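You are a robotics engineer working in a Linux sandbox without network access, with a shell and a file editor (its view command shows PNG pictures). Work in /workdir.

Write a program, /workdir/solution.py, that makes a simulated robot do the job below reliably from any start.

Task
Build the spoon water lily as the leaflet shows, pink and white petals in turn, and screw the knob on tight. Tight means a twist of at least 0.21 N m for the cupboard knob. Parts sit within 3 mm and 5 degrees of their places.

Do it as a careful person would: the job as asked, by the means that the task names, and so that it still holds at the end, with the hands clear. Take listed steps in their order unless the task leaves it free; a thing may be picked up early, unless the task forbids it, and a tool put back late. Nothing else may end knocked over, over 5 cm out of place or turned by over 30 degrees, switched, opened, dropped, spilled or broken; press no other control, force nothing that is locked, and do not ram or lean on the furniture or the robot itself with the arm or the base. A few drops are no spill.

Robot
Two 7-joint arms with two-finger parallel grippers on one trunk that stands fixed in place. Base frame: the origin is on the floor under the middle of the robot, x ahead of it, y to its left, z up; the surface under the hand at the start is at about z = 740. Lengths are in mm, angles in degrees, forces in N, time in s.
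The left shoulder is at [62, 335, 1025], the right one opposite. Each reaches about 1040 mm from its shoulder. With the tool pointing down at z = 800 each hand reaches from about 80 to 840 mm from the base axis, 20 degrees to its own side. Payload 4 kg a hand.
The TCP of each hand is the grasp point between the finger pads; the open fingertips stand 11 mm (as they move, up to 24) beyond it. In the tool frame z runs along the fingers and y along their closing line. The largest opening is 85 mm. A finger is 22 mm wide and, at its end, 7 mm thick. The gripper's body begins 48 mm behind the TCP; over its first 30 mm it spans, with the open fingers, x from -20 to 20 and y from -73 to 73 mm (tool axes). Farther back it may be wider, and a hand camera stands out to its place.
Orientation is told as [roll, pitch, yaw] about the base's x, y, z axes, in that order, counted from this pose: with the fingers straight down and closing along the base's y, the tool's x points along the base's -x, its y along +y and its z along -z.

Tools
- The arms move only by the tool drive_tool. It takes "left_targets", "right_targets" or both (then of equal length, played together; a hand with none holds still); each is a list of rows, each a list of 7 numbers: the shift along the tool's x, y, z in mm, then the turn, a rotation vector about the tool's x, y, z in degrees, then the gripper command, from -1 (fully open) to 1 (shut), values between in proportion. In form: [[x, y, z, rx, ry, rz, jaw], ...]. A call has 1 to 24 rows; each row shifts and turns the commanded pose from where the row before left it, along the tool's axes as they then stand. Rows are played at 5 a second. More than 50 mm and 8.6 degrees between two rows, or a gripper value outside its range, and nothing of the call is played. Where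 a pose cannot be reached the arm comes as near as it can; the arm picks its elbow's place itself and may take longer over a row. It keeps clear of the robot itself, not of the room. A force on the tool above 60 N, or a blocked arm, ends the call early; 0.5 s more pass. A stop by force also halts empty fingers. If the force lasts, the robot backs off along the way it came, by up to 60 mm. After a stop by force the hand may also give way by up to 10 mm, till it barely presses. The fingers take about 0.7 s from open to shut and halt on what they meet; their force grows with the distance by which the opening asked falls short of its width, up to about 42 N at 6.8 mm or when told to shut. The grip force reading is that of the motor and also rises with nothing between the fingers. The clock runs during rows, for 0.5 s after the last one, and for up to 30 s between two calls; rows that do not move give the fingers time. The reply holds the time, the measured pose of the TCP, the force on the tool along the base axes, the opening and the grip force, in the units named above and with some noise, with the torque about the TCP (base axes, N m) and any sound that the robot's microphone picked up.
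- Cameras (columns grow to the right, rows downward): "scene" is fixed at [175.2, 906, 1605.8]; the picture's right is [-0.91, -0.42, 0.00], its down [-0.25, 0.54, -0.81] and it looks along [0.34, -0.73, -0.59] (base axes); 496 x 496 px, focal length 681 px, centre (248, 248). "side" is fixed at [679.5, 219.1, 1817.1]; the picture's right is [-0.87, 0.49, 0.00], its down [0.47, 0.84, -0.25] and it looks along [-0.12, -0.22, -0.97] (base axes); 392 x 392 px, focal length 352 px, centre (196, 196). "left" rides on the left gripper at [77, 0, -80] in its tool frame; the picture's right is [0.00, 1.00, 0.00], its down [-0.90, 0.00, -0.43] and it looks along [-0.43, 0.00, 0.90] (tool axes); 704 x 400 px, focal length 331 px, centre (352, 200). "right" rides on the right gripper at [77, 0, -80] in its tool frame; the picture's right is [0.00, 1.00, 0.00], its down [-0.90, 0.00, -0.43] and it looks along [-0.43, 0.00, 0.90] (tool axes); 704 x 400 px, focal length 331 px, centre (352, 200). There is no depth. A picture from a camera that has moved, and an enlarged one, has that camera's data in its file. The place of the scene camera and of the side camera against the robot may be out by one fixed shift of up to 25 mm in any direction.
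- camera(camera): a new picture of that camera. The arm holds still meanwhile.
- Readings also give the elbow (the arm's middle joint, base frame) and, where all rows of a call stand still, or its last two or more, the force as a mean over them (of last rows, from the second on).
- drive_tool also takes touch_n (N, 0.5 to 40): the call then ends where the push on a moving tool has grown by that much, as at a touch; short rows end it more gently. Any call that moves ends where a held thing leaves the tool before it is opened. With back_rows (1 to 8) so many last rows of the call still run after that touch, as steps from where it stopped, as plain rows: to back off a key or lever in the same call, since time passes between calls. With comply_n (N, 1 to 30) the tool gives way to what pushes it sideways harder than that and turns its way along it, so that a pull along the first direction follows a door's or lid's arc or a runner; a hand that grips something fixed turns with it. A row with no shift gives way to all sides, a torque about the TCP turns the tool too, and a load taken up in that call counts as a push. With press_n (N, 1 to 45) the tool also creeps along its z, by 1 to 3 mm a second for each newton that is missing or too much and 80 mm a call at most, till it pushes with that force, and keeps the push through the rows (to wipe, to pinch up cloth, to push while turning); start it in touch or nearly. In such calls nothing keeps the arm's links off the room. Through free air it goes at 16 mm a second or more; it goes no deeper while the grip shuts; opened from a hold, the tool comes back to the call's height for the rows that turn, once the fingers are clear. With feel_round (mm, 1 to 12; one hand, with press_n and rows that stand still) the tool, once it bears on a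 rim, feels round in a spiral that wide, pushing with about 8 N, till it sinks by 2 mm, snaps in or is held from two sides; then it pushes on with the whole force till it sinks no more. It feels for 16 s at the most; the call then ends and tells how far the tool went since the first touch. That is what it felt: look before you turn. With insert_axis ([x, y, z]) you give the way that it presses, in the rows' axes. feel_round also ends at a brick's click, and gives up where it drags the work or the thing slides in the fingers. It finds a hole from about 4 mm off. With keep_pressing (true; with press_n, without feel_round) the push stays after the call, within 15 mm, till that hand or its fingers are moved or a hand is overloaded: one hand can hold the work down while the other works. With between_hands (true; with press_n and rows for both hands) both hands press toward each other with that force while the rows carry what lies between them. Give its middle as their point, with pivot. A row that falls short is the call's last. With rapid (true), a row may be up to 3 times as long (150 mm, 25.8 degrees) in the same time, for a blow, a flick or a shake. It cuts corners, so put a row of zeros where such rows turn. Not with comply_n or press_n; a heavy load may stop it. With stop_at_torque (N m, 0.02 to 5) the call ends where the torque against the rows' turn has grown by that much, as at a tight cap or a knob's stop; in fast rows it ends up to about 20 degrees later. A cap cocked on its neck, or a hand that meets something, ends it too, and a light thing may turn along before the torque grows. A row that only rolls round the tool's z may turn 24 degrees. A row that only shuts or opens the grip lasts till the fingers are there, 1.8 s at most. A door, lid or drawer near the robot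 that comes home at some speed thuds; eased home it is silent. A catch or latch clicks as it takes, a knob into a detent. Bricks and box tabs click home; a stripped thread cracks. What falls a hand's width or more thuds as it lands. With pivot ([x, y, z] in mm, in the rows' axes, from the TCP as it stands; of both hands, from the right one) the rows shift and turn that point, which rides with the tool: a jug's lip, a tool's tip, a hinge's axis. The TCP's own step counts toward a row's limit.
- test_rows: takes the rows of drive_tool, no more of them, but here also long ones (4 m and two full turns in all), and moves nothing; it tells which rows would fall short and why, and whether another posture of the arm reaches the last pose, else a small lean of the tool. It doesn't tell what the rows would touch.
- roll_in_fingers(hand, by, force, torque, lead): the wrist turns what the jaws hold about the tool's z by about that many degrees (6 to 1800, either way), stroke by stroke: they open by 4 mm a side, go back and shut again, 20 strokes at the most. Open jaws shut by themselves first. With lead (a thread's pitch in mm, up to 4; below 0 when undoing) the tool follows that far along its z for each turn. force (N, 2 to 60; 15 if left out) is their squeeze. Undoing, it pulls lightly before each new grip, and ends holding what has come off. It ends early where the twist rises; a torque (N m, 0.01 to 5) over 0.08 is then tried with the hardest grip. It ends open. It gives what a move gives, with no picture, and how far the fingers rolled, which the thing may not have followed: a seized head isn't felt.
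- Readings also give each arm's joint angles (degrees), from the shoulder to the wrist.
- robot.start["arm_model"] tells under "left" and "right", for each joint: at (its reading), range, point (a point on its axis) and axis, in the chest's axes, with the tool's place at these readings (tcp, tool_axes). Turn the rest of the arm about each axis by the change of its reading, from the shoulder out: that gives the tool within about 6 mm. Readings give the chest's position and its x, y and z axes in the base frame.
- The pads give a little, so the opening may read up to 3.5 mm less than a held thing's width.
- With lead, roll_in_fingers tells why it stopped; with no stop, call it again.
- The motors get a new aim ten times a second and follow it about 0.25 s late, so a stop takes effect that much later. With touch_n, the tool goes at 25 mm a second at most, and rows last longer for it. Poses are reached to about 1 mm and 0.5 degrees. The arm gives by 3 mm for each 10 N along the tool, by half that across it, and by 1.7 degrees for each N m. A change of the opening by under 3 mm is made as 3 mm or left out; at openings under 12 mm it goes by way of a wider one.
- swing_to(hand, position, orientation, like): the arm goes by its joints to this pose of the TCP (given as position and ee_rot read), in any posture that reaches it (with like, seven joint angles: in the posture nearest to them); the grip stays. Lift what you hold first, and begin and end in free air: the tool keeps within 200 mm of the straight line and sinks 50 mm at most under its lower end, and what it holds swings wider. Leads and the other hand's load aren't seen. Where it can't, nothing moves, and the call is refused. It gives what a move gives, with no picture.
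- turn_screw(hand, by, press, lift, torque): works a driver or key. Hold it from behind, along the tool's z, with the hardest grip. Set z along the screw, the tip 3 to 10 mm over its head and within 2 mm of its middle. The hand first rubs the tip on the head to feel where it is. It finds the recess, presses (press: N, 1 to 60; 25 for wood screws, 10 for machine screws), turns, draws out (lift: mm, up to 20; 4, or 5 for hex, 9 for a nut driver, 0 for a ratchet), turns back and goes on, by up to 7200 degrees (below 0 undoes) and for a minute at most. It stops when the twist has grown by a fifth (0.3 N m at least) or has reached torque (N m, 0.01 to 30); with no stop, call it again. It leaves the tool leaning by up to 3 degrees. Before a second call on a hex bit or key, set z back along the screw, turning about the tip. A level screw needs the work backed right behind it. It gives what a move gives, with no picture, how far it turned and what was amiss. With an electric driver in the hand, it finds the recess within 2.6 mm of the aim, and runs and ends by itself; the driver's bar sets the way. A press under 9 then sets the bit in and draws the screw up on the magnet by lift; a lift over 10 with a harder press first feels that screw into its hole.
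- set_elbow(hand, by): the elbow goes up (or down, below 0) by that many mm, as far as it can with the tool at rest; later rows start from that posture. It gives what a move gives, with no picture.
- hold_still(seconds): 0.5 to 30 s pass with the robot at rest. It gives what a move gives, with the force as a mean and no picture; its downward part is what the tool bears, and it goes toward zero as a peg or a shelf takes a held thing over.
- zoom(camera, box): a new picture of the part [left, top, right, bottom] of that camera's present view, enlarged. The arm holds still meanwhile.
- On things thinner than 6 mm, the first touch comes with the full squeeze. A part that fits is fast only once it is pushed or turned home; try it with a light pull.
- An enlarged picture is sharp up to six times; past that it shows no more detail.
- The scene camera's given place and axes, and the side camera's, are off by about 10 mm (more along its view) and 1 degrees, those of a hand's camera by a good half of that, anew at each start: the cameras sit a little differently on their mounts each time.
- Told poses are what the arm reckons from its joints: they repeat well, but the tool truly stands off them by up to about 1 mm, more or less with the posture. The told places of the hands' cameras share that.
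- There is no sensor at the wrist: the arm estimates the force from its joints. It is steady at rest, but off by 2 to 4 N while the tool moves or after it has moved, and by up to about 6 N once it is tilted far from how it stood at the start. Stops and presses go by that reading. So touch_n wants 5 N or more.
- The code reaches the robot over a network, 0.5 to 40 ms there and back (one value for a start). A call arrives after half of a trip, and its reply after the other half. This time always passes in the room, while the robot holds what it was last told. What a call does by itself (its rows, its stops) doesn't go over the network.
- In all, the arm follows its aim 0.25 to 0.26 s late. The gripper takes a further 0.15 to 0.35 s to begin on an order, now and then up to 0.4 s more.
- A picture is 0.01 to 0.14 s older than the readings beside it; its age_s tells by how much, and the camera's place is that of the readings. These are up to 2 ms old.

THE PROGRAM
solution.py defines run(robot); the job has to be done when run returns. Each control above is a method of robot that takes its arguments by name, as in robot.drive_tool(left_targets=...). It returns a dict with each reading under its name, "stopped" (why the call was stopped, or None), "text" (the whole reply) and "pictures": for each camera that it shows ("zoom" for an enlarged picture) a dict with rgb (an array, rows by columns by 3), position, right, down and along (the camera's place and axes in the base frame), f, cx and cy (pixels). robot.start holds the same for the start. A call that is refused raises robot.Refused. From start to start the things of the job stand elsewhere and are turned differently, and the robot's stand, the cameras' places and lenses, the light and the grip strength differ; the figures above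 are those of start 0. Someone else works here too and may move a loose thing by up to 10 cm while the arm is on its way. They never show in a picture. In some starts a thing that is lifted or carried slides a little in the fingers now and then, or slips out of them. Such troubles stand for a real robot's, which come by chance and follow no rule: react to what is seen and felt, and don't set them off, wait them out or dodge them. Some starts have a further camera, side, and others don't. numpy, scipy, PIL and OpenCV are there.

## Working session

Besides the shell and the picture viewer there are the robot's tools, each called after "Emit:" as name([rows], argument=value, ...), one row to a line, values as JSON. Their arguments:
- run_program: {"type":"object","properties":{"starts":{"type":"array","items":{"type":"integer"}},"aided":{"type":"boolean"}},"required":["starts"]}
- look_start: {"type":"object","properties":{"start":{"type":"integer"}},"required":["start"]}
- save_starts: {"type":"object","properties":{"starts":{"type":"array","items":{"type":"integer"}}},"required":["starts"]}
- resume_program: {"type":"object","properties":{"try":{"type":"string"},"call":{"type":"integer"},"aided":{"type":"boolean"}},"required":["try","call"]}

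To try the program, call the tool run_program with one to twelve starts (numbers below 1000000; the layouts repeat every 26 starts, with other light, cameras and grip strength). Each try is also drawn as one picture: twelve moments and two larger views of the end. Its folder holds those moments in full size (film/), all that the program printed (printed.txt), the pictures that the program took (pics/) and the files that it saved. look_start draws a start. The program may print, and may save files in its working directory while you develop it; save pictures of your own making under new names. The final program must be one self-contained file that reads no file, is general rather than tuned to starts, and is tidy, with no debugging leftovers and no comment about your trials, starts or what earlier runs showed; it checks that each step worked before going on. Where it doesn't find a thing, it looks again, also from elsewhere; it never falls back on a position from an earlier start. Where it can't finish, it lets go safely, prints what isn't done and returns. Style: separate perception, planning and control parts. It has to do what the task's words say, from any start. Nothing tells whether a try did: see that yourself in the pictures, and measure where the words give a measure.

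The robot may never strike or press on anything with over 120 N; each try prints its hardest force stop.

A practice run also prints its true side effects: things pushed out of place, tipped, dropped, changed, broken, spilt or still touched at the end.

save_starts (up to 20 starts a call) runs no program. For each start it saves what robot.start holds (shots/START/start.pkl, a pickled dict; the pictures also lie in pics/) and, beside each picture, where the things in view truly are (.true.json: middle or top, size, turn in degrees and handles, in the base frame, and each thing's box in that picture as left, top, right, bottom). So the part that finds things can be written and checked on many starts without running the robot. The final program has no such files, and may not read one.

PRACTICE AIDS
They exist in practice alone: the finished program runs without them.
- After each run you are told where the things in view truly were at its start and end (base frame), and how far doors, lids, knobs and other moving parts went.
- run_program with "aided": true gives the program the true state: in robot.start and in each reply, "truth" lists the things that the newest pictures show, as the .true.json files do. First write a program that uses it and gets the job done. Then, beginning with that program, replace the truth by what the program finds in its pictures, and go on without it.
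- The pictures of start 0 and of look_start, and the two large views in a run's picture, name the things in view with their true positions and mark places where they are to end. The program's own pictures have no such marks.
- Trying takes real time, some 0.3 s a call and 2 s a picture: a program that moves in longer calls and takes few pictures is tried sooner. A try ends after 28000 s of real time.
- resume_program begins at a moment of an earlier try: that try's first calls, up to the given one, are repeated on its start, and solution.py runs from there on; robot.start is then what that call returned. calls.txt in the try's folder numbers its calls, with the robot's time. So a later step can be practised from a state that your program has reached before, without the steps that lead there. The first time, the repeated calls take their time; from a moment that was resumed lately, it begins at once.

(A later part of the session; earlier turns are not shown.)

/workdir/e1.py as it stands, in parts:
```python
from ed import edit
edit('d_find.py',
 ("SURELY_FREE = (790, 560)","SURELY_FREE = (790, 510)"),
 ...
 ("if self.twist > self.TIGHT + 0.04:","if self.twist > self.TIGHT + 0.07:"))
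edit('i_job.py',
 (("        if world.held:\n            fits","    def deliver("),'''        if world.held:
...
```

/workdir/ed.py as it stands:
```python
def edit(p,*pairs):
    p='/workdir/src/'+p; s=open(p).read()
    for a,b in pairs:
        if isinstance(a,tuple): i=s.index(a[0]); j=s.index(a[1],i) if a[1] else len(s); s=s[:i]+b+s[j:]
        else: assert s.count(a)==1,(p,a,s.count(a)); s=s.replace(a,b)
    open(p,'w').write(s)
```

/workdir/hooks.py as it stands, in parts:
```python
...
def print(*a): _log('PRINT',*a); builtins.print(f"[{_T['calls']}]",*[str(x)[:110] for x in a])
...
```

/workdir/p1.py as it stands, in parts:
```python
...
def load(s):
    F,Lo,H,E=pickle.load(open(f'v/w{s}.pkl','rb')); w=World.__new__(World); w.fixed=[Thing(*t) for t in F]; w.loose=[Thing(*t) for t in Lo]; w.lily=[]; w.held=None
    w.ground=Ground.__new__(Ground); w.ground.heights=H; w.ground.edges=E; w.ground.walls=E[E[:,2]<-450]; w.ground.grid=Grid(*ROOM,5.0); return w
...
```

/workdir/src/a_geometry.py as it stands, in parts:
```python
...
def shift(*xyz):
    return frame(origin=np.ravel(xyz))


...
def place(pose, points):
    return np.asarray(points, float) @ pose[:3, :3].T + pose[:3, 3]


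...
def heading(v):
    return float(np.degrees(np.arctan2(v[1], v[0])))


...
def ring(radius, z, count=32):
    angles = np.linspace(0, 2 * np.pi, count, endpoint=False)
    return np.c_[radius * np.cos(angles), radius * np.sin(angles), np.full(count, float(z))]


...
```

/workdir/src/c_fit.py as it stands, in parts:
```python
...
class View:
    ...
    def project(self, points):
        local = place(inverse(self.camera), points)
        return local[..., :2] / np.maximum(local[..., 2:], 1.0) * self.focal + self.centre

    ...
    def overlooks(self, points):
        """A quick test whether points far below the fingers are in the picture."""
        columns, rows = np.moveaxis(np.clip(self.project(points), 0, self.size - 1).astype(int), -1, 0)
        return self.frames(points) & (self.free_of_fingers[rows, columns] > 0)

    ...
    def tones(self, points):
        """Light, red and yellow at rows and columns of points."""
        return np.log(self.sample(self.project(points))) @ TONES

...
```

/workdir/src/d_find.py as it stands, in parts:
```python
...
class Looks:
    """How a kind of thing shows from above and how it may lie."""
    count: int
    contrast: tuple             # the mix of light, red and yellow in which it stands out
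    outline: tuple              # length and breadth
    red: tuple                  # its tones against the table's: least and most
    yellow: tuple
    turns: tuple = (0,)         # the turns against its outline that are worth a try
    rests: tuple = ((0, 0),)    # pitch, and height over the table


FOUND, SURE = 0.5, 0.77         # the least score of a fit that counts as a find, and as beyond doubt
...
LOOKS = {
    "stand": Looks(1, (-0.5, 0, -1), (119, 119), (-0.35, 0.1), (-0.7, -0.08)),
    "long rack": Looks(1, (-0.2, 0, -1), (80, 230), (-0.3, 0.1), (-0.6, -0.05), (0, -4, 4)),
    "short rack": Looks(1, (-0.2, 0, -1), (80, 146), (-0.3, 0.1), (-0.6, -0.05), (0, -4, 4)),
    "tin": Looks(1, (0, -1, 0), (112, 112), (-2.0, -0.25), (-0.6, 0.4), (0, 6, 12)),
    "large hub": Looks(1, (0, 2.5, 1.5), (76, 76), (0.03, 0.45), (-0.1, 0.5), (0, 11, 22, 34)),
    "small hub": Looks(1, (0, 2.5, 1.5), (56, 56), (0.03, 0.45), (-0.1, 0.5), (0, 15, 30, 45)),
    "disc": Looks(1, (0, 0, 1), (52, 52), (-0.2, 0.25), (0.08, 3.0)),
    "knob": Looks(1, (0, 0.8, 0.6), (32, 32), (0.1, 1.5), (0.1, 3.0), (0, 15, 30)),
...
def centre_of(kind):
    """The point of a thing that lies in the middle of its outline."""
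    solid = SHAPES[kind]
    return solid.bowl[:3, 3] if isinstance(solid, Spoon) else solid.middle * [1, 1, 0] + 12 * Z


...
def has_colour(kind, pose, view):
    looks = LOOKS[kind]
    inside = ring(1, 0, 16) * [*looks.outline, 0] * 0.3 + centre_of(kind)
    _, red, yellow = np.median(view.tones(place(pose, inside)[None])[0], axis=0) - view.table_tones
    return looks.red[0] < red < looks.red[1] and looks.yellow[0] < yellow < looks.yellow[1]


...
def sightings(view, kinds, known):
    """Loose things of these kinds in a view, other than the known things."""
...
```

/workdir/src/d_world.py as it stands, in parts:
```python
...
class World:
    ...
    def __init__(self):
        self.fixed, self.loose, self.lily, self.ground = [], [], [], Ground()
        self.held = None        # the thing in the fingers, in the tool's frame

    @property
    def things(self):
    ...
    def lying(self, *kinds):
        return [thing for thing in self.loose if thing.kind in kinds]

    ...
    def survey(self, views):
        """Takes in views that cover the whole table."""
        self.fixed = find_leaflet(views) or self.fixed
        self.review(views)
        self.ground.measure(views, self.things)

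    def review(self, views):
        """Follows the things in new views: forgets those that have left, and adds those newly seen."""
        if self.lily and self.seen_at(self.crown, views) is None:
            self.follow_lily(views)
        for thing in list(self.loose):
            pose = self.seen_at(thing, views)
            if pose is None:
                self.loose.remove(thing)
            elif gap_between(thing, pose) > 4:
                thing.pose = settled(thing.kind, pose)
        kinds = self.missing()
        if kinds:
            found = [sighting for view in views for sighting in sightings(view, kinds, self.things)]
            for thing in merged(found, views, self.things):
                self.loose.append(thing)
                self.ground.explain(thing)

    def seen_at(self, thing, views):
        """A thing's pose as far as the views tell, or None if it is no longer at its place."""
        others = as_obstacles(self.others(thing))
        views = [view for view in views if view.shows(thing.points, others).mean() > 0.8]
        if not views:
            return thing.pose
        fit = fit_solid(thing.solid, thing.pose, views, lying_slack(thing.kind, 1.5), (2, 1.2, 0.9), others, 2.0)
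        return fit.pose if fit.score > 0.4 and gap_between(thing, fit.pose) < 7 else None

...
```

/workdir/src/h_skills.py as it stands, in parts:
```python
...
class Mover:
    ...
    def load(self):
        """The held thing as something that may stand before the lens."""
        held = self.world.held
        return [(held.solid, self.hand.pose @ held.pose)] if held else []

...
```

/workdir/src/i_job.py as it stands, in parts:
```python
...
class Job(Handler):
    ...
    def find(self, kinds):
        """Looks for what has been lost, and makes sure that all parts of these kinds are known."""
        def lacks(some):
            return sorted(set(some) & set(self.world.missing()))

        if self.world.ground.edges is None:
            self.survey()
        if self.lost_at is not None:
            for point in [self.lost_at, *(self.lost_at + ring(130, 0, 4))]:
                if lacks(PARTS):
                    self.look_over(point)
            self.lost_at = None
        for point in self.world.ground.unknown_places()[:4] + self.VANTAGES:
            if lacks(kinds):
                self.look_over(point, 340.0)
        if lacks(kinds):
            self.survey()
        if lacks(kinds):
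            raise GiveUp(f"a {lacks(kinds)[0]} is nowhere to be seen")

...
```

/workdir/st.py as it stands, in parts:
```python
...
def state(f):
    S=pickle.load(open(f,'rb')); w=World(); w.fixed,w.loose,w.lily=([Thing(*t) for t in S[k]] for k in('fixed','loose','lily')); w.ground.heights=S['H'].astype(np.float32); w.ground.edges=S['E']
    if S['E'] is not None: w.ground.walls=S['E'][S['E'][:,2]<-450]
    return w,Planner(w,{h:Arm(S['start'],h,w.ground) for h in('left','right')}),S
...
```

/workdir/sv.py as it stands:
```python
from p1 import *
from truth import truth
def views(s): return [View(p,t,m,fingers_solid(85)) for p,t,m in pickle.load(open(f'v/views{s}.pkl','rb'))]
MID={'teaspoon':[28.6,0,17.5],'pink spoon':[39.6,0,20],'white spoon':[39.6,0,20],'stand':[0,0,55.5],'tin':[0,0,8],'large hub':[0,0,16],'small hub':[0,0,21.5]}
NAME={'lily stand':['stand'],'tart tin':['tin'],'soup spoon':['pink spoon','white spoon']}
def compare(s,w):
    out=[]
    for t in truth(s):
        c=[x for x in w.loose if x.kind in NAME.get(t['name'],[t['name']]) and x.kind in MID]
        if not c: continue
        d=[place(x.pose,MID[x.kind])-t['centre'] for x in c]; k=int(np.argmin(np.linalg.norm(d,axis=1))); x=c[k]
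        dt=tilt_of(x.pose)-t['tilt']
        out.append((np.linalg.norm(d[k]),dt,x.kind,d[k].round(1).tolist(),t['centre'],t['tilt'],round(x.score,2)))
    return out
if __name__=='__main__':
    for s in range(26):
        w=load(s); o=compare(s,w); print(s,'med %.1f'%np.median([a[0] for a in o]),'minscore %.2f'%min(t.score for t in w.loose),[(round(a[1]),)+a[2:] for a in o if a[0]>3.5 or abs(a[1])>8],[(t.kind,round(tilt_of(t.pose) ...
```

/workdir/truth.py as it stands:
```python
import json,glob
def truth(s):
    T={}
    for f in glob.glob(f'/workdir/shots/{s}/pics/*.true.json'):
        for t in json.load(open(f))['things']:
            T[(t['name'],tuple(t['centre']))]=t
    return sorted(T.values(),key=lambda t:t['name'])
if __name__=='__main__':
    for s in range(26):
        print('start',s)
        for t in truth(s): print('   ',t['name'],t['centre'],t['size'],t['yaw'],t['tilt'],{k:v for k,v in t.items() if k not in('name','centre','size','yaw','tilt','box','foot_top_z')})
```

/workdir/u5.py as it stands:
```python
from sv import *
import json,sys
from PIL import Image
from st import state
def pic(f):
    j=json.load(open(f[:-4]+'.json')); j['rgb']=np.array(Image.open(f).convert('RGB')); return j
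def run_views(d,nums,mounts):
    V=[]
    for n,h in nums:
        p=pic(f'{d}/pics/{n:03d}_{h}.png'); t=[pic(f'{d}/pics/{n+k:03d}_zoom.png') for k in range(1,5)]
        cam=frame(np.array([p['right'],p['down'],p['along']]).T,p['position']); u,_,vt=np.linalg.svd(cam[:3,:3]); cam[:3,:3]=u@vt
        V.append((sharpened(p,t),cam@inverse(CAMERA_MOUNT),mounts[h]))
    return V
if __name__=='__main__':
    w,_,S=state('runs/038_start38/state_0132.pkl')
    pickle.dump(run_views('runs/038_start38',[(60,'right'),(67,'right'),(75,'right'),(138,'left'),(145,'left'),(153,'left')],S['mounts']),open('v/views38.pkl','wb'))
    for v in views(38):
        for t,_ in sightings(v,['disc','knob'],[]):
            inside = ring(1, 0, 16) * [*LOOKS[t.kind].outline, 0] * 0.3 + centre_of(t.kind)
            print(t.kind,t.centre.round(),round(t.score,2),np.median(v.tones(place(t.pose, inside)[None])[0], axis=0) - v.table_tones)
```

```bash
cd /workdir; cat > u6.py <<'EOF'
from sv import *
import sys
out=[]
for s in map(int,sys.argv[2:]):
    w=load(s) if s<26 else __import__('st').state('runs/038_start38/state_0132.pkl')[0]
    if s==38: w.lying('disc')[0].pose=shift(739,-573,740)
    for v in views(s):
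        for t,_ in sightings(v,list(LOOKS),[]):
            inside = ring(1, 0, 16) * [*LOOKS[t.kind].outline, 0] * 0.3 + centre_of(t.kind)
            near=min(w.loose,key=lambda x:np.linalg.norm((x.centre-t.centre)[:2])+100*(('rack' in x.kind)!=('rack' in t.kind))); d=np.linalg.norm((near.centre-t.centre)[:2])
            tn=v.tones(place(t.pose, inside)[None])[0]
            out.append((s,t.kind,near.kind if d<25 else None,t.score,*(np.median(tn,axis=0)-v.table_tones),*t.centre,*np.median(tn,axis=0)))
pickle.dump(out,open(sys.argv[1],'wb'))
EOF
(python u6.py v/c1.pkl 0 1 2 3 4 5 7 8 9 10 11 12 38 &  python u6.py v/c2.pkl 14 15 16 17 18 19 20 21 22 23 24 25; wait) ; cat > u7.py <<'EOF'
import pickle,numpy as np
np.set_printoptions(precision=2,suppress=True,linewidth=200)
O=pickle.load(open('v/c1.pkl','rb'))+pickle.load(open('v/c2.pkl','rb'))
for k in dict.fromkeys(o[1] for o in O):
    T=np.array([o[3:7] for o in O if o[1]==k and o[2]==k]); print(k,len(T),'min',T.min(0),'p10',np.percentile(T,10,axis=0),'p90',np.percentile(T,90,axis=0),'max',T.max(0))
    F=sorted([o for o in O if o[1]==k and o[2]!=k],key=lambda o:-o[3]); print('    false',len(F),[(o[0],o[2],np.array(o[3:7]).round(2).tolist(),np.array(o[7:9]).round().tolist()) for o in F[:5]])
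EOF
python u7.py
```

```text
short rack 43 min [ 0.55 -0.67 -0.07 -0.22] p10 [ 0.7  -0.58 -0.07 -0.21] p90 [ 0.83 -0.36 -0.05 -0.17] max [ 0.83 -0.17 -0.04 -0.15]
    false 104 [(5, None, [0.79, -0.55, -0.06, -0.17], [744.0, -236.0]), (15, None, [0.68, -0.24, -0.07, -0.2], [617.0, 299.0]), (4, None, [0.67, -0.42, -0.07, -0.19], [638.0, 165.0]), (20, None, [0.67, -0.54, -0.03, -0.16], [632.0, 182.0]), (10, None, [0.66, -0.5, -0.06, -0.17], [631.0, 183.0])]
large hub 42 min [ 0.5  -0.6   0.09  0.05] p10 [ 0.8  -0.36  0.13  0.16] p90 [ 0.84 -0.17  0.17  0.23] max [ 0.85 -0.06  0.18  0.25]
    false 0 []
small hub 45 min [ 0.76 -1.06  0.08  0.01] p10 [ 0.79 -0.77  0.12  0.08] p90 [ 0.83 -0.27  0.2   0.24] max [ 0.84 -0.03  0.21  0.26]
    false 1 [(3, 'large hub', [0.58, -0.09, 0.12, 0.17], [485.0, -491.0])]
disc 36 min [ 0.58 -0.61  0.01  0.22] p10 [ 0.77 -0.53  0.04  0.34] p90 [ 0.82 -0.14  0.08  0.95] max [ 0.84 -0.09  0.12  1.1 ]
    false 30 [(10, None, [0.81, 0.04, -0.01, 0.11], [798.0, -351.0]), (20, None, [0.81, -0.23, -0.0, 0.12], [839.0, -378.0]), (38, None, [0.8, -0.47, 0.11, 0.13], [531.0, 476.0]), (14, None, [0.79, -0.22, 0.09, 0.13], [531.0, 475.0]), (12, None, [0.77, -0.15, 0.1, 0.18], [531.0, 477.0])]
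teaspoon 316 min [ 0.57 -1.12  0.02 -0.83] p10 [ 0.72 -0.75  0.19 -0.79] p90 [ 0.82 -0.36  0.32 -0.66] max [ 0.84 -0.2   0.44 -0.48]
    false 63 [(24, None, [0.59, -0.29, 0.1, -0.41], [972.0, -8.0]), (12, None, [0.59, -0.19, 0.09, -0.42], [961.0, -144.0]), (4, None, [0.58, -0.5, 0.11, -0.37], [959.0, -80.0]), (8, None, [0.57, -0.26, 0.1, -0.42], [1018.0, 39.0]), (18, None, [0.57, -0.21, 0.12, -0.18], [1019.0, -8.0])]
stand 61 min [ 0.73 -1.2  -0.15 -0.35] p10 [ 0.77 -1.04 -0.14 -0.32] p90 [ 0.83 -0.78 -0.12 -0.29] max [ 0.83 -0.55 -0.11 -0.27]
    false 2 [(38, None, [0.79, -1.06, -0.1, -0.26], [601.0, -193.0]), (38, None, [0.76, -1.05, -0.11, -0.28], [601.0, -192.0])]
tin 57 min [ 0.51 -0.81 -0.77 -0.31] p10 [ 0.55 -0.75 -0.74 -0.13] p90 [ 0.63 -0.52 -0.62 -0.09] max [ 0.67 -0.22 -0.25 -0.07]
    false 0 []
knob 49 min [ 0.59 -0.61  0.17  0.45] p10 [ 0.64 -0.37  0.23  0.55] p90 [ 0.76 -0.18  0.31  0.81] max [ 0.8  -0.04  0.32  0.9 ]
    false 0 []
pink spoon 227 min [ 0.57 -0.61  0.32 -0.32] p10 [ 0.73 -0.27  0.36 -0.29] p90 [ 0.82  0.05  0.42 -0.24] max [ 0.84  0.31  0.48 -0.17]
    false 3 [(8, None, [0.63, -0.3, 0.42, -0.25], [725.0, 319.0]), (18, None, [0.53, -0.95, 0.18, -0.4], [885.0, -290.0]), (0, 'teaspoon', [0.52, -1.07, 0.24, -0.62], [882.0, -407.0])]
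white spoon 210 min [ 0.62 -0.21 -0.16 -0.35] p10 [ 0.74 -0.02 -0.13 -0.3 ] p90 [ 0.82  0.29 -0.1  -0.25] max [ 0.84  0.51 -0.04 -0.19]
    false 2 [(5, None, [0.53, -0.64, -0.03, -0.14], [575.0, 714.0]), (22, None, [0.51, -0.78, -0.03, -0.13], [535.0, 711.0])]
long rack 59 min [ 0.68 -0.62 -0.08 -0.24] p10 [ 0.71 -0.53 -0.07 -0.21] p90 [ 0.82 -0.29 -0.04 -0.17] max [ 0.83 -0.24 -0.04 -0.16]
    false 18 [(16, None, [0.59, -0.16, -0.04, -0.18], [670.0, -282.0]), (4, None, [0.58, -0.2, -0.07, -0.21], [663.0, -288.0]), (14, None, [0.57, -0.3, -0.06, -0.19], [629.0, 184.0]), (19, None, [0.56, -0.4, -0.06, -0.18], [694.0, -226.0]), (3, None, [0.56, -0.26, -0.06, -0.19], [658.0, -263.0])]
```

```bash
cd /workdir; cat > u8.py <<'EOF'
from sv import *
O=pickle.load(open('v/c1.pkl','rb'))+pickle.load(open('v/c2.pkl','rb'))
D=sorted([o for o in O if o[1]=='disc'],key=lambda o:o[6])
for o in D[:42]: print(o[0],o[2],np.array(o[3:7]),np.array(o[7:9]).round(),end=' | ')
ims=[]
sel=[o for o in D if o[2] is None and o[3]>0.62 and abs(o[8]-476)>40][:6]+[o for o in D if o[2]=='disc'][:6]
for o in sel:
    c=np.array(o[7:10]); v=min([v for v in views(o[0]) if v.overlooks(c[None])[0]],key=lambda v:np.abs(np.median(v.tones((c+ring(15.6,0,16))[None])[0],axis=0)-o[10:13]).sum())
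    u=v.project(c); im=cv2.getRectSubPix(v.rgb[:,:,::-1].copy(),(240,240),tuple(map(float,u))); cv2.putText(im,f'{o[0]} {o[2]} {o[6]:.2f} s{o[3]:.2f}',(2,14),0,.5,(0,0,255),1); ims.append(im)
while len(ims)%6: ims.append(ims[0]*0)
cv2.imwrite('v/kk.jpg',np.vstack([np.hstack(ims[i:i+6]) for i in range(0,len(ims),6)]))
EOF
python u8.py
```

```text
7 None [ 0.52 -0.27  0.1   0.11] [531. 701.] | 10 None [ 0.81  0.04 -0.01  0.11] [ 798. -351.] | 22 None [ 0.53 -0.23  0.11  0.12] [532. 642.] | 20 None [ 0.81 -0.23 -0.    0.12] [ 839. -378.] | 14 None [ 0.79 -0.22  0.09  0.13] [531. 475.] | 38 None [ 0.8  -0.47  0.11  0.13] [531. 476.] | 0 None [ 0.65 -0.15  0.1   0.14] [531. 533.] | 38 None [ 0.58 -0.62  0.1   0.14] [531. 499.] | 17 None [ 0.52 -0.24  0.11  0.14] [532. 644.] | 23 None [ 0.55 -0.27  0.11  0.15] [531. 702.] | 8 None [ 0.56 -0.31  0.12  0.15] [587. 645.] | 16 None [ 0.59 -0.22  0.12  0.15] [532. 535.] | 9 None [ 0.52 -0.27  0.12  0.16] [531. 589.] | 11 None [ 0.55 -0.34  0.11  0.16] [589. 702.] | 3 None [ 0.73 -0.35  0.1   0.16] [531. 534.] | 4 None [ 0.56 -0.3   0.1   0.16] [531. 590.] | 10 None [ 0.51 -0.24  0.11  0.16] [531. 589.] | 21 None [ 0.59 -0.26  0.13  0.16] [530. 588.] | 18 None [ 0.56 -0.19  0.11  0.16] [587. 645.] | 1 None [ 0.57 -0.52  0.13  0.17] [532. 588.] | 24 None [ 0.61 -0.36  0.13  0.18] [531. 645.] | 12 None [ 0.77 -0.15  0.1   0.18] [531. 477.] | 2 None [ 0.59 -0.28  0.14  0.18] [530. 589.] | 15 None [ 0.56 -0.25  0.12  0.18] [532. 646.] | 14 None [ 0.59 -0.3   0.12  0.18] [531. 499.] | 25 None [ 0.56 -0.27  0.12  0.18] [531. 588.] | 12 None [ 0.54 -0.23  0.11  0.18] [531. 500.] | 17 small hub [ 0.5  -0.41  0.17  0.2 ] [ 411. -151.] | 20 disc [ 0.58 -0.28  0.12  0.22] [530. 589.] | 38 disc [ 0.74 -0.29  0.03  0.23] [ 739. -573.] | 21 disc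 [ 0.81 -0.11  0.01  0.27] [ 793. -328.] | 7 disc [ 0.77 -0.37  0.04  0.32] [ 845. -328.] | 3 disc [ 0.82 -0.46  0.05  0.36] [ 905. -341.] | 18 disc [ 0.8  -0.09  0.01  0.36] [ 714. -501.] | 3 disc [ 0.82 -0.53  0.06  0.43] [ 905. -342.] | 18 disc [ 0.82 -0.16  0.03  0.47] [ 713. -501.] | 25 disc [ 0.79 -0.51  0.07  0.57] [ 739. -549.] | 14 disc [ 0.83 -0.46  0.04  0.6 ] [ 834. -557.] | 2 disc [ 0.8  -0.5   0.07  0.71] [ 811. -346.] | 8 disc [ 0.81 -0.51  0.07  0.81] [ 789. -424.] | 12 disc [ 0.79 -0.42  0.05  0.83] [ 739. -576.] | 0 disc [ 0.79 -0.51  0.08  0.83] [ 810. -507.] | 
```

View /workdir/v/kk.jpg

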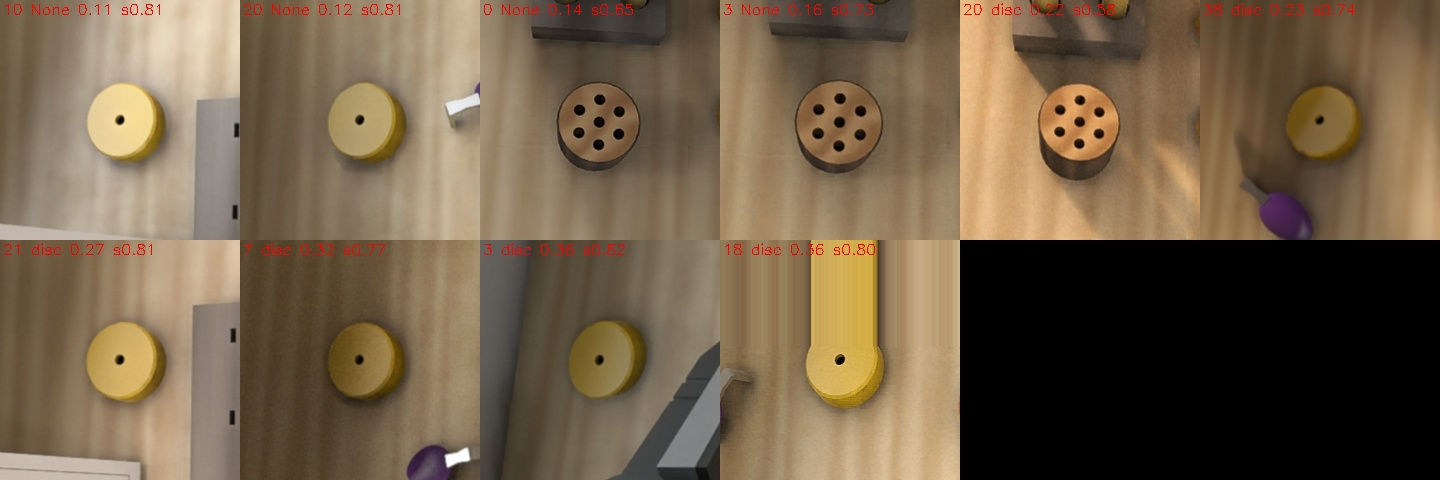

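```bash
cd /workdir; cat > /tmp/e.py <<'EOF'
from ed import edit
edit('d_find.py',
('''    rests: tuple = ((0, 0),)    # pitch, and height over the table
''','''    rests: tuple = ((0, 0),)    # pitch, and height over the table
    hues: tuple = (-180, 180)   # the angle from red toward yellow
'''),
('''(52, 52), (-0.2, 0.25), (0.08, 3.0)),''','''(52, 52), (-0.2, 0.25), (0.05, 3.0), hues=(69, 135)),'''),
('''    return looks.red[0] < red < looks.red[1] and looks.yellow[0] < yellow < looks.yellow[1]
''','''    return all(least < value < most for value, (least, most) in (
        (red, looks.red), (yellow, looks.yellow), (heading([red, yellow]), looks.hues)))
'''))
edit('d_world.py',
('''        self.held = None        # the thing in the fingers, in the tool's frame
''','''        self.held = None        # the thing in the fingers, in the tool's frame
        self.vanished = []      # things that a new look did not find at their places
'''),
('''                self.loose.remove(thing)
''','''                self.loose.remove(thing)
                self.vanished.append(thing)
'''),
('''            found = [sighting for view in views for sighting in sightings(view, kinds, self.things)]
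''','''            found = [(thing, view) for view in views for thing, view in sightings(view, kinds, self.things)
                     if not self.may_deceive(thing)]
'''),
('''    def seen_at(self''','''    def may_deceive(self, thing):
        """Whether a doubtful sighting is at a place where such sightings have come to nothing."""
        return thing.score < SURE and sum(other.kind == thing.kind and np.linalg.norm(other.centre - thing.centre) < 60
                                          for other in self.vanished) > 2

    def seen_at(self'''))
edit('i_job.py',('''        if lacks(kinds):
            self.survey()
        if lacks(kinds):
''','''        if lacks(kinds):
            self.world.vanished.clear()
            self.survey()
        if lacks(kinds):
'''))
EOF
PYTHONPATH=/workdir python /tmp/e.py; sed -i 's/w.lily=\[\]; w.held=None/w.lily=[]; w.held=None; w.vanished=[]/' p1.py; cat src/a_geometry.py | sed -n 1,110p; cat src/f_route.py; python u5.py
```

```text
import functools
import itertools
from dataclasses import dataclass, field

import cv2
import numpy as np
from scipy.optimize import least_squares, linear_sum_assignment
from scipy.spatial import ConvexHull
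from scipy.spatial.transform import Rotation

# ======================================================================================
# Geometry: poses are 4 x 4 matrices, lengths are in mm, angles in degrees
# ======================================================================================

X, Y, Z = np.eye(3)
TOOL_DOWN = np.diag([-1.0, 1.0, -1.0, 1.0])


def unit(v):
    return v / np.maximum(np.linalg.norm(v, axis=-1, keepdims=True), 1e-9)


def frame(rotation=np.eye(3), origin=(0, 0, 0)):
    pose = np.eye(4)
    pose[:3, :3], pose[:3, 3] = rotation, origin
    return pose


def shift(*xyz):
    return frame(origin=np.ravel(xyz))


def turn(axis, angle=1.0):
    """Turn about an axis by an angle, or by a rotation vector alone."""
    return frame(Rotation.from_rotvec(np.asarray(axis, float) * angle, degrees=True).as_matrix())


def raised(pose, height):
    return shift(0, 0, height) @ pose


def inverse(pose):
    return frame(pose[:3, :3].T, -pose[:3, :3].T @ pose[:3, 3])


def place(pose, points):
    return np.asarray(points, float) @ pose[:3, :3].T + pose[:3, 3]


def rotation_vector(pose):
    return Rotation.from_matrix(pose[:3, :3]).as_rotvec(degrees=True)


def angle_between(a, b):
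    return float(np.degrees(np.arccos(np.clip(unit(a) @ unit(b), -1, 1))))


def heading(v):
    return float(np.degrees(np.arctan2(v[1], v[0])))


def wrap(angle, period=360.0):
    return (angle + period / 2) % period - period / 2


def tilt_of(pose):
    return angle_between(pose[:3, 2], Z)


def blend(a, b, share):
    """The pose that share of the way from a to b."""
    pose = a @ turn(rotation_vector(inverse(a) @ b), share)
    pose[:3, 3] = a[:3, 3] + share * (b[:3, 3] - a[:3, 3])
    return pose


def pose_from_reading(position, angles):
    return frame(Rotation.from_euler("xyz", angles, degrees=True).as_matrix(), position) @ TOOL_DOWN


def reading_from_pose(pose):
    angles = Rotation.from_matrix((pose @ TOOL_DOWN)[:3, :3]).as_euler("xyz", degrees=True)
    return pose[:3, 3].tolist(), angles.tolist()


def ring(radius, z, count=32):
    angles = np.linspace(0, 2 * np.pi, count, endpoint=False)
    return np.c_[radius * np.cos(angles), radius * np.sin(angles), np.full(count, float(z))]


def corners(xs, ys, zs):
    return np.array(list(itertools.product(xs, ys, zs)), float)


def along_segments(starts, ends, spacing):
    """Evenly spread points on segments, and for each the number of its segment."""
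    lengths = np.linalg.norm(ends - starts, axis=1)
    reach = np.r_[0, np.cumsum(lengths)]
    at = np.arange(spacing / 2, reach[-1], spacing)
    index = np.searchsorted(reach, at) - 1
    share = (at - reach[index]) / lengths[index]
    return starts[index] + share[:, None] * (ends - starts)[index], index


class Convex:
    """A convex piece of a solid. Its tag tells what its edges look like; None hides them."""

    def __init__(self, points, tag=None, crease=50.0):
        hull = ConvexHull(points)
        self.tag = tag


# ======================================================================================
# Planning: ways through the free air
# ======================================================================================

def camera_pose(eye, target, top):
    """Looking from the eye at the target, with the picture's top toward that side."""
    along = unit(np.array(target, float) - eye)
    right = unit(np.cross(along, top))
    return frame(np.c_[right, np.cross(along, right), along], eye)


def looking_down(point, height, yaw, aside=0.0, up=15.0):
    """The tool's pose with its camera straight over a point, which shows off the picture's middle."""
    return shift(point + height * Z) @ turn(Z, yaw) @ turn(X, 180 - up) @ turn(Y, aside) @ inverse(CAMERA_MOUNT)


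class Router:
    """Ways for one hand. Its body is given by points in the tool's frame, a held thing's included."""

    CRUISE = TABLE + 135
    LIFT = np.array([0, -1.0, 0, 0, 0, 0, 0])
    FOLD = np.array([0, -1.0, 0, 1.5, 0, -0.5, 0])
    LONGEST_SWING = np.array([45, 45, 45, 45, 45, 45, 150])

    def __init__(self, arm, body, heights):
        self.arm, self.body, self.heights = arm, body, heights

    def line_is_free(self, first, last, margin):
        count = int(np.linalg.norm((last - first)[:3, 3]) / 8) + 1
        return all(self.heights.clears(place(blend(first, last, k / count), self.body), margin)
                   for k in range(1, count + 1))

    def overhead(self, path):
        """The pose at cruising height that leads straight to a path, and the posture there; or None."""
        tool = path[0]
        rise = max(self.CRUISE - place(tool, self.body)[:, 2].min(), 0)
        inward = unit((self.arm.shoulder - tool[:3, 3]) * [1, 1, 0])
        tops = [shift(share * rise * (Z + slant * inward)) @ tool
                for share, slant in ((1, 0), (1, 0.2), (1, 0.5), (0.6, 0), (0.6, 0.5), (0.3, 0))]
        postures, strain = self.arm.postures_along([[top, *path] for top in tops])
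        for k in np.argsort(strain + 0.5 * np.arange(len(tops))):
            if np.isfinite(strain[k]) and (k == 0 or self.line_is_free(tool, tops[k], Heights.TIGHT)):
                return tops[k], postures[k, 0]
        return None

    def swing_is_free(self, postures, margin):
        between = np.vstack([np.linspace(a, b, int(np.abs(b - a).max() / 2) + 2)
                             for a, b in zip(postures, postures[1:])])
        tools, joints, _, _ = self.arm.forward(between)
        bodies = self.body @ tools[:, :3, :3].transpose(0, 2, 1) + tools[:, None, :3, 3]
        points = np.hstack([bodies, forearm_points(joints)])
        if margin == Heights.NONE:
            points = points[:, self.heights.clears(points[0, :, None], margin)]
        floor, room = min(self.CRUISE, *bodies[[0, -1], :, 2].min(1)) - 12, self.arm.wall_room(between)
        return (bodies[..., 2].min() > floor and room.min() > min(room[0], room[-1], 95) - 10
                and self.heights.clears(points, margin).all())

    def swings(self, first, last):
        """The postures through which the arm gets from one posture to another; or None."""
        plain = [[]] + [[first + size * way, last + size * way]
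                        for size in (6, 12, 20, 30) for way in (self.LIFT, self.FOLD)]
        odd = [[(first + last) / 2 + size * way]
               for size, way in zip(np.linspace(5, 40, 200), np.random.default_rng(0).normal(size=(200, 7)))]
        for margin, detour in itertools.chain(itertools.product((Heights.WIDE, Heights.ROOMY, Heights.NONE), plain),
                                              itertools.product((Heights.ROOMY, Heights.NONE), odd)):
            postures = [first, *detour, last]
            if all((self.arm.room(posture) > -4).all() for posture in detour) and self.swing_is_free(postures, margin):
                return [posture for a, b in zip(postures, postures[1:])
                        for posture in np.linspace(a, b, int((np.abs(b - a) / self.LONGEST_SWING).max()) + 2)[1:]]
        return None

    def nearest(self, tools, posture, costs=0.0):
        """Of some poses in the free air the best one that the arm reaches, weighing in the way there; or None."""
        postures, strain = self.arm.postures_along(np.array(tools)[:, None])
        costs = costs + strain / 3 + np.nan_to_num(np.abs(postures[:, 0] - posture).max(1)) / 400
        for k in np.argsort(costs):
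            if np.isfinite(costs[k]) and self.heights.clears(place(tools[k], self.body), Heights.ROOMY):
                return tools[k]
        return None
disc [ 739. -573.  752.] 0.74 [-0.29  0.03  0.23]
knob [537. -18. 752.] 0.71 [-0.25  0.24  0.65]
knob [537. -20. 752.] 0.64 [-0.26  0.22  0.61]
knob [537. -23. 752.] 0.59 [-0.16  0.17  0.55]
```

```bash
cd /workdir; grep -h REFUSED runs/03*/log.txt | cut -c1-520 | awk 'NR<=4 || NR%12==0' | head -14; grep -c REFUSED runs/03*/log.txt | grep -v ":0"; cat lg.py
```

```text
[358 512s]    REFUSED swing_to it found no way there; nothing moved from [  0.9  18.4  -4.6 118.6  85.1   9.9  85.5] [612.7 329.6 967.6] {'position': array([ 719.04,  282.46, 1005.06]), 'orientation': array([-44.32,  -0.05, 110.3 ]), 'like': array([13.18, 29.32, -2.67, 92.43, 54.57, 31.45, 13.48])} other [(array([-18.3,  -4.5,   4.2, 115.9,   0.3,  68.7, 112.3]), array([ 300.2, -429.7, 1020.1]))]
[358 512s]    REFUSED swing_to it found no way there; nothing moved from [  0.9  18.4  -4.6 118.6  85.1   9.9  85.5] [612.7 329.6 967.6] {'position': array([680.28, 319.42, 995.31]), 'orientation': array([-35.84, -30.92,  70.13]), 'like': array([  7.04,  23.86,  -3.63, 105.52,  69.84,  20.68,  49.49])} other [(array([-18.3,  -4.5,   4.2, 115.9,   0.3,  68.7, 112.3]), array([ 300.2, -429.7, 1020.1]))]
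[945 1311s]    REFUSED swing_to it found no way there; nothing moved from [ -19.1   55.3    0.8   25.5  -31.3   76.8 -105.7] [ 835.6 -438.  1070.3] {'position': array([ 757.76, -250.53, 1013.82]), 'orientation': array([-15.7 ,  13.68, 137.82]), 'like': array([  6.39,  41.75,   0.67,  54.74,  -1.19,  62.82, -45.92])} other [(array([-22.2,  -4.5,   0.9, 115.8,  -0.1,  68.6, 113. ]), array([ 300.1,  430.3, 1020.3]))]
[529 796s]    REFUSED swing_to it found no way there; nothing moved from [ 45.2  59.2  -2.   23.5  12.9  76.9 146. ] [646.7 187.2 995.9] {'position': array([676.52,  11.78, 986.97]), 'orientation': array([  11.11,    6.84, -104.66]), 'like': array([29.96, 50.03, -0.8 , 41.21,  3.83, 76.13, 43.74])} other [(array([-17.2,  -4.7,   5.3, 116.1,   0.4,  68.5,  22.3]), array([ 300. ,  430.1, 1020.1]))]
[1497 2133s]    REFUSED swing_to it found no way there; nothing moved from [-71.1 -36.7  -0.2 137.8 -32.2  55.4  -2.9] [ 250.7 -462.9 1055.9] {'position': array([ 250.29, -460.6 , 1068.25]), 'orientation': array([-35.39,  20.14,  87.62]), 'like': array([-71.55, -40.35,  -0.3 , 137.78, -32.4 ,  55.6 ,  -2.47])} other [(array([-22.6,  -6.5,  -2.7, 117.6,  -0.3,  69.1,  20.2]), array([ 290.1,  410.4, 1020. ]))]
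[1684 2266s]    REFUSED swing_to it found no way there; nothing moved from [-71.  -40.3  -0.1 137.6 -32.   55.6  -3.1] [ 249.8 -460.5 1068.3] {'position': array([ 249.28, -457.93, 1080.09]), 'orientation': array([-36.56,  23.43,  87.2 ]), 'like': array([-72.1 , -43.8 ,  -0.5 , 137.55, -32.5 ,  56.  ,  -2.2 ])} other [(array([-22.5,  -6.9,  -2.7, 118. ,  -0.2,  68.7,  19.8]), array([ 289.7,  410. , 1019.8]))]
[1873 2401s]    REFUSED swing_to it found no way there; nothing moved from [-71.2 -40.   -0.2 137.4 -31.9  55.6  -3.2] [ 249.6 -461.8 1068.7] {'position': array([ 249.11, -458.61, 1080.66]), 'orientation': array([-36.77,  23.54,  87.06]), 'like': array([-72.1 , -43.85,  -0.3 , 137.6 , -32.6 ,  55.9 ,  -2.  ])} other [(array([-22. ,  -6.8,  -2.4, 117.9,  -0.2,  68.9,  19.9]), array([ 289.9,  409.8, 1020. ]))]
[2064 2537s]    REFUSED swing_to it found no way there; nothing moved from [-71.3 -40.3  -0.3 137.5 -31.9  55.8  -3.5] [ 249.4 -460.8 1068.6] {'position': array([ 248.8 , -457.94, 1080.14]), 'orientation': array([-36.79,  23.33,  86.83]), 'like': array([-72.25, -43.95,  -0.35, 137.65, -32.6 ,  56.05,  -2.25])} other [(array([-20.6,  -6.9,  -1.1, 118. ,   0. ,  68.8,  19.5]), array([ 290.1,  409.8, 1019.9]))]
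[2254 2672s]    REFUSED swing_to it found no way there; nothing moved from [-71.4 -36.8  -0.7 137.5 -31.9  55.5  -3.6] [ 250.8 -463.5 1056.6] {'position': array([ 250.09, -461.12, 1069.19]), 'orientation': array([-35.2 ,  20.23,  87.32]), 'like': array([-71.8 , -40.47,  -0.72, 137.53, -32.15,  55.67,  -3.15])} other [(array([-20.6,  -6.8,  -0.9, 117.8,  -0.1,  69. ,  19.6]), array([ 289.9,  410.1, 1020.5]))]
runs/031_start0/log.txt:3
runs/031_start1/log.txt:1
runs/031_start2/log.txt:2
runs/034_start32/log.txt:1
runs/034_start34/log.txt:1
runs/034_start39/log.txt:52
import sys,re,glob
# condensed log: one line a part
BRIEF='-b' in sys.argv
for d in [a for a in sys.argv[1:] if a!='-b']:
    print('==',d); out=''
    for l in open(d+'/log.txt'):
        m=re.match(r'\[(\d+) (\d+)s\]\s+(\S+)\s*(.*)',l)
        if not m: out+='\n'+l.rstrip()[:160]; continue
        n,t,w,r=m.groups(); sc=re.search(r'score (\S+)',r); sc=sc.group(1)[1:] if sc else ''
        v=lambda k:[float(x) for x in re.search(k+r'=\[([^\]]*)\]',r).group(1).split()]
        f=lambda a:','.join('%.1f'%x for x in a); N=lambda a:sum(x*x for x in a)**.5
        if w=='TAKE':
            q=re.match(r'(\w)\w+ (.*?) \[(.*?)\] yaw(\S+) tilt(\S+) pitch(\S+) roll(\S+) w(\S+) lean(\S+) (\S+) slot (\S+) cost (\S+)',r).groups()
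            out+=f"\n{n} {q[0]} {q[1].split()[0]} ({','.join(x.split('.')[0] for x in q[2].split()[:2])}) t{float(q[4]):.0f} p{q[5]} l{q[8]}{' '+q[9]+' w'+q[7] if q[9]!='direct' else ''} s{q[10][0]} c{q[11]}"
        elif 'FAIL' in r: out+=f' {w}!{sc}'
        elif w in('close_in','check_hold','measure_base'):
            big=N(v('d'))>(3 if w=='close_in' else 1.8) or N(v('r'))>(8 if w=='close_in' else 3)
            if big or 'UNFIRM' in r or float('0'+sc)<.55: out+=(' UNFIRM' if 'UNFIRM' in r else '')+f" {w[:2]}{sc}[{f(v('d'))}|{f(v('r'))}]"
        elif w=='insert': out+=f" in[{f(v('d'))}]"
        elif w=='confirm': out+=f" ok{sc}[{f(v('d'))}|{N(v('r')[:2]):.1f}]"
        elif w in('take','look_over','let_go','at') and not(w=='look_over' and "'" in r): pass
        elif w=='call':
            if 'touch' in r.split('stopped:')[1][:70] and "'touch_n': 7" in r: out+=' T'
            else: out+=f'\n     {n} call '+re.sub(r'\s+',' ',r)[:230]
        elif w=='review' and BRIEF and not re.search(r'(^|; )-|tilt(1[0-9][0-9]|[4-9][0-9])',r): pass
        elif w=='calibrate_on': out+='\n  cal '+re.sub(r'\s+',' ',r[r.index('tilt'):]).replace('np.float64','')
        else: out+=f'\n     {n} {t}s {w} '+re.sub(r'\s+',' ',r)[:170]
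    L=out.strip('\n').split('\n')
    if BRIEF:
        plain=lambda l:re.fullmatch(r'\d+ \w \w+ \([^)]*\) t\d+ p\S+ l\d+ s\S c[0-2]\.\d( T| in\[[^]]*\]| ok\.[6-9]\d\[[^]]*\]| me\.\d+\[[^]]*\]| cl\.[6-9]\d\[[^]]*\])*',l) and ' ok' in l
        L=[l for l in L if not plain(l) and not(l.startswith('  cal') and 'True' in l) and 'roll_in_fingers' not in l and not re.search(r'(CLEAR|RELAY) w(8|10|31|52) s\S c[01]\.\d$',l) and not(' review ' in l and not re.search(r'(review|;) -|tilt(1[0-9][0-9]|[4-9][0-9])',l)) and not re.search(r'call drive_tool .{14} stopped: stopped in row \d+ .\w+ hand.: touch',l) and ' END ' not in l and not l.startswith(' in[')]
    print('\n'.join(L))
```

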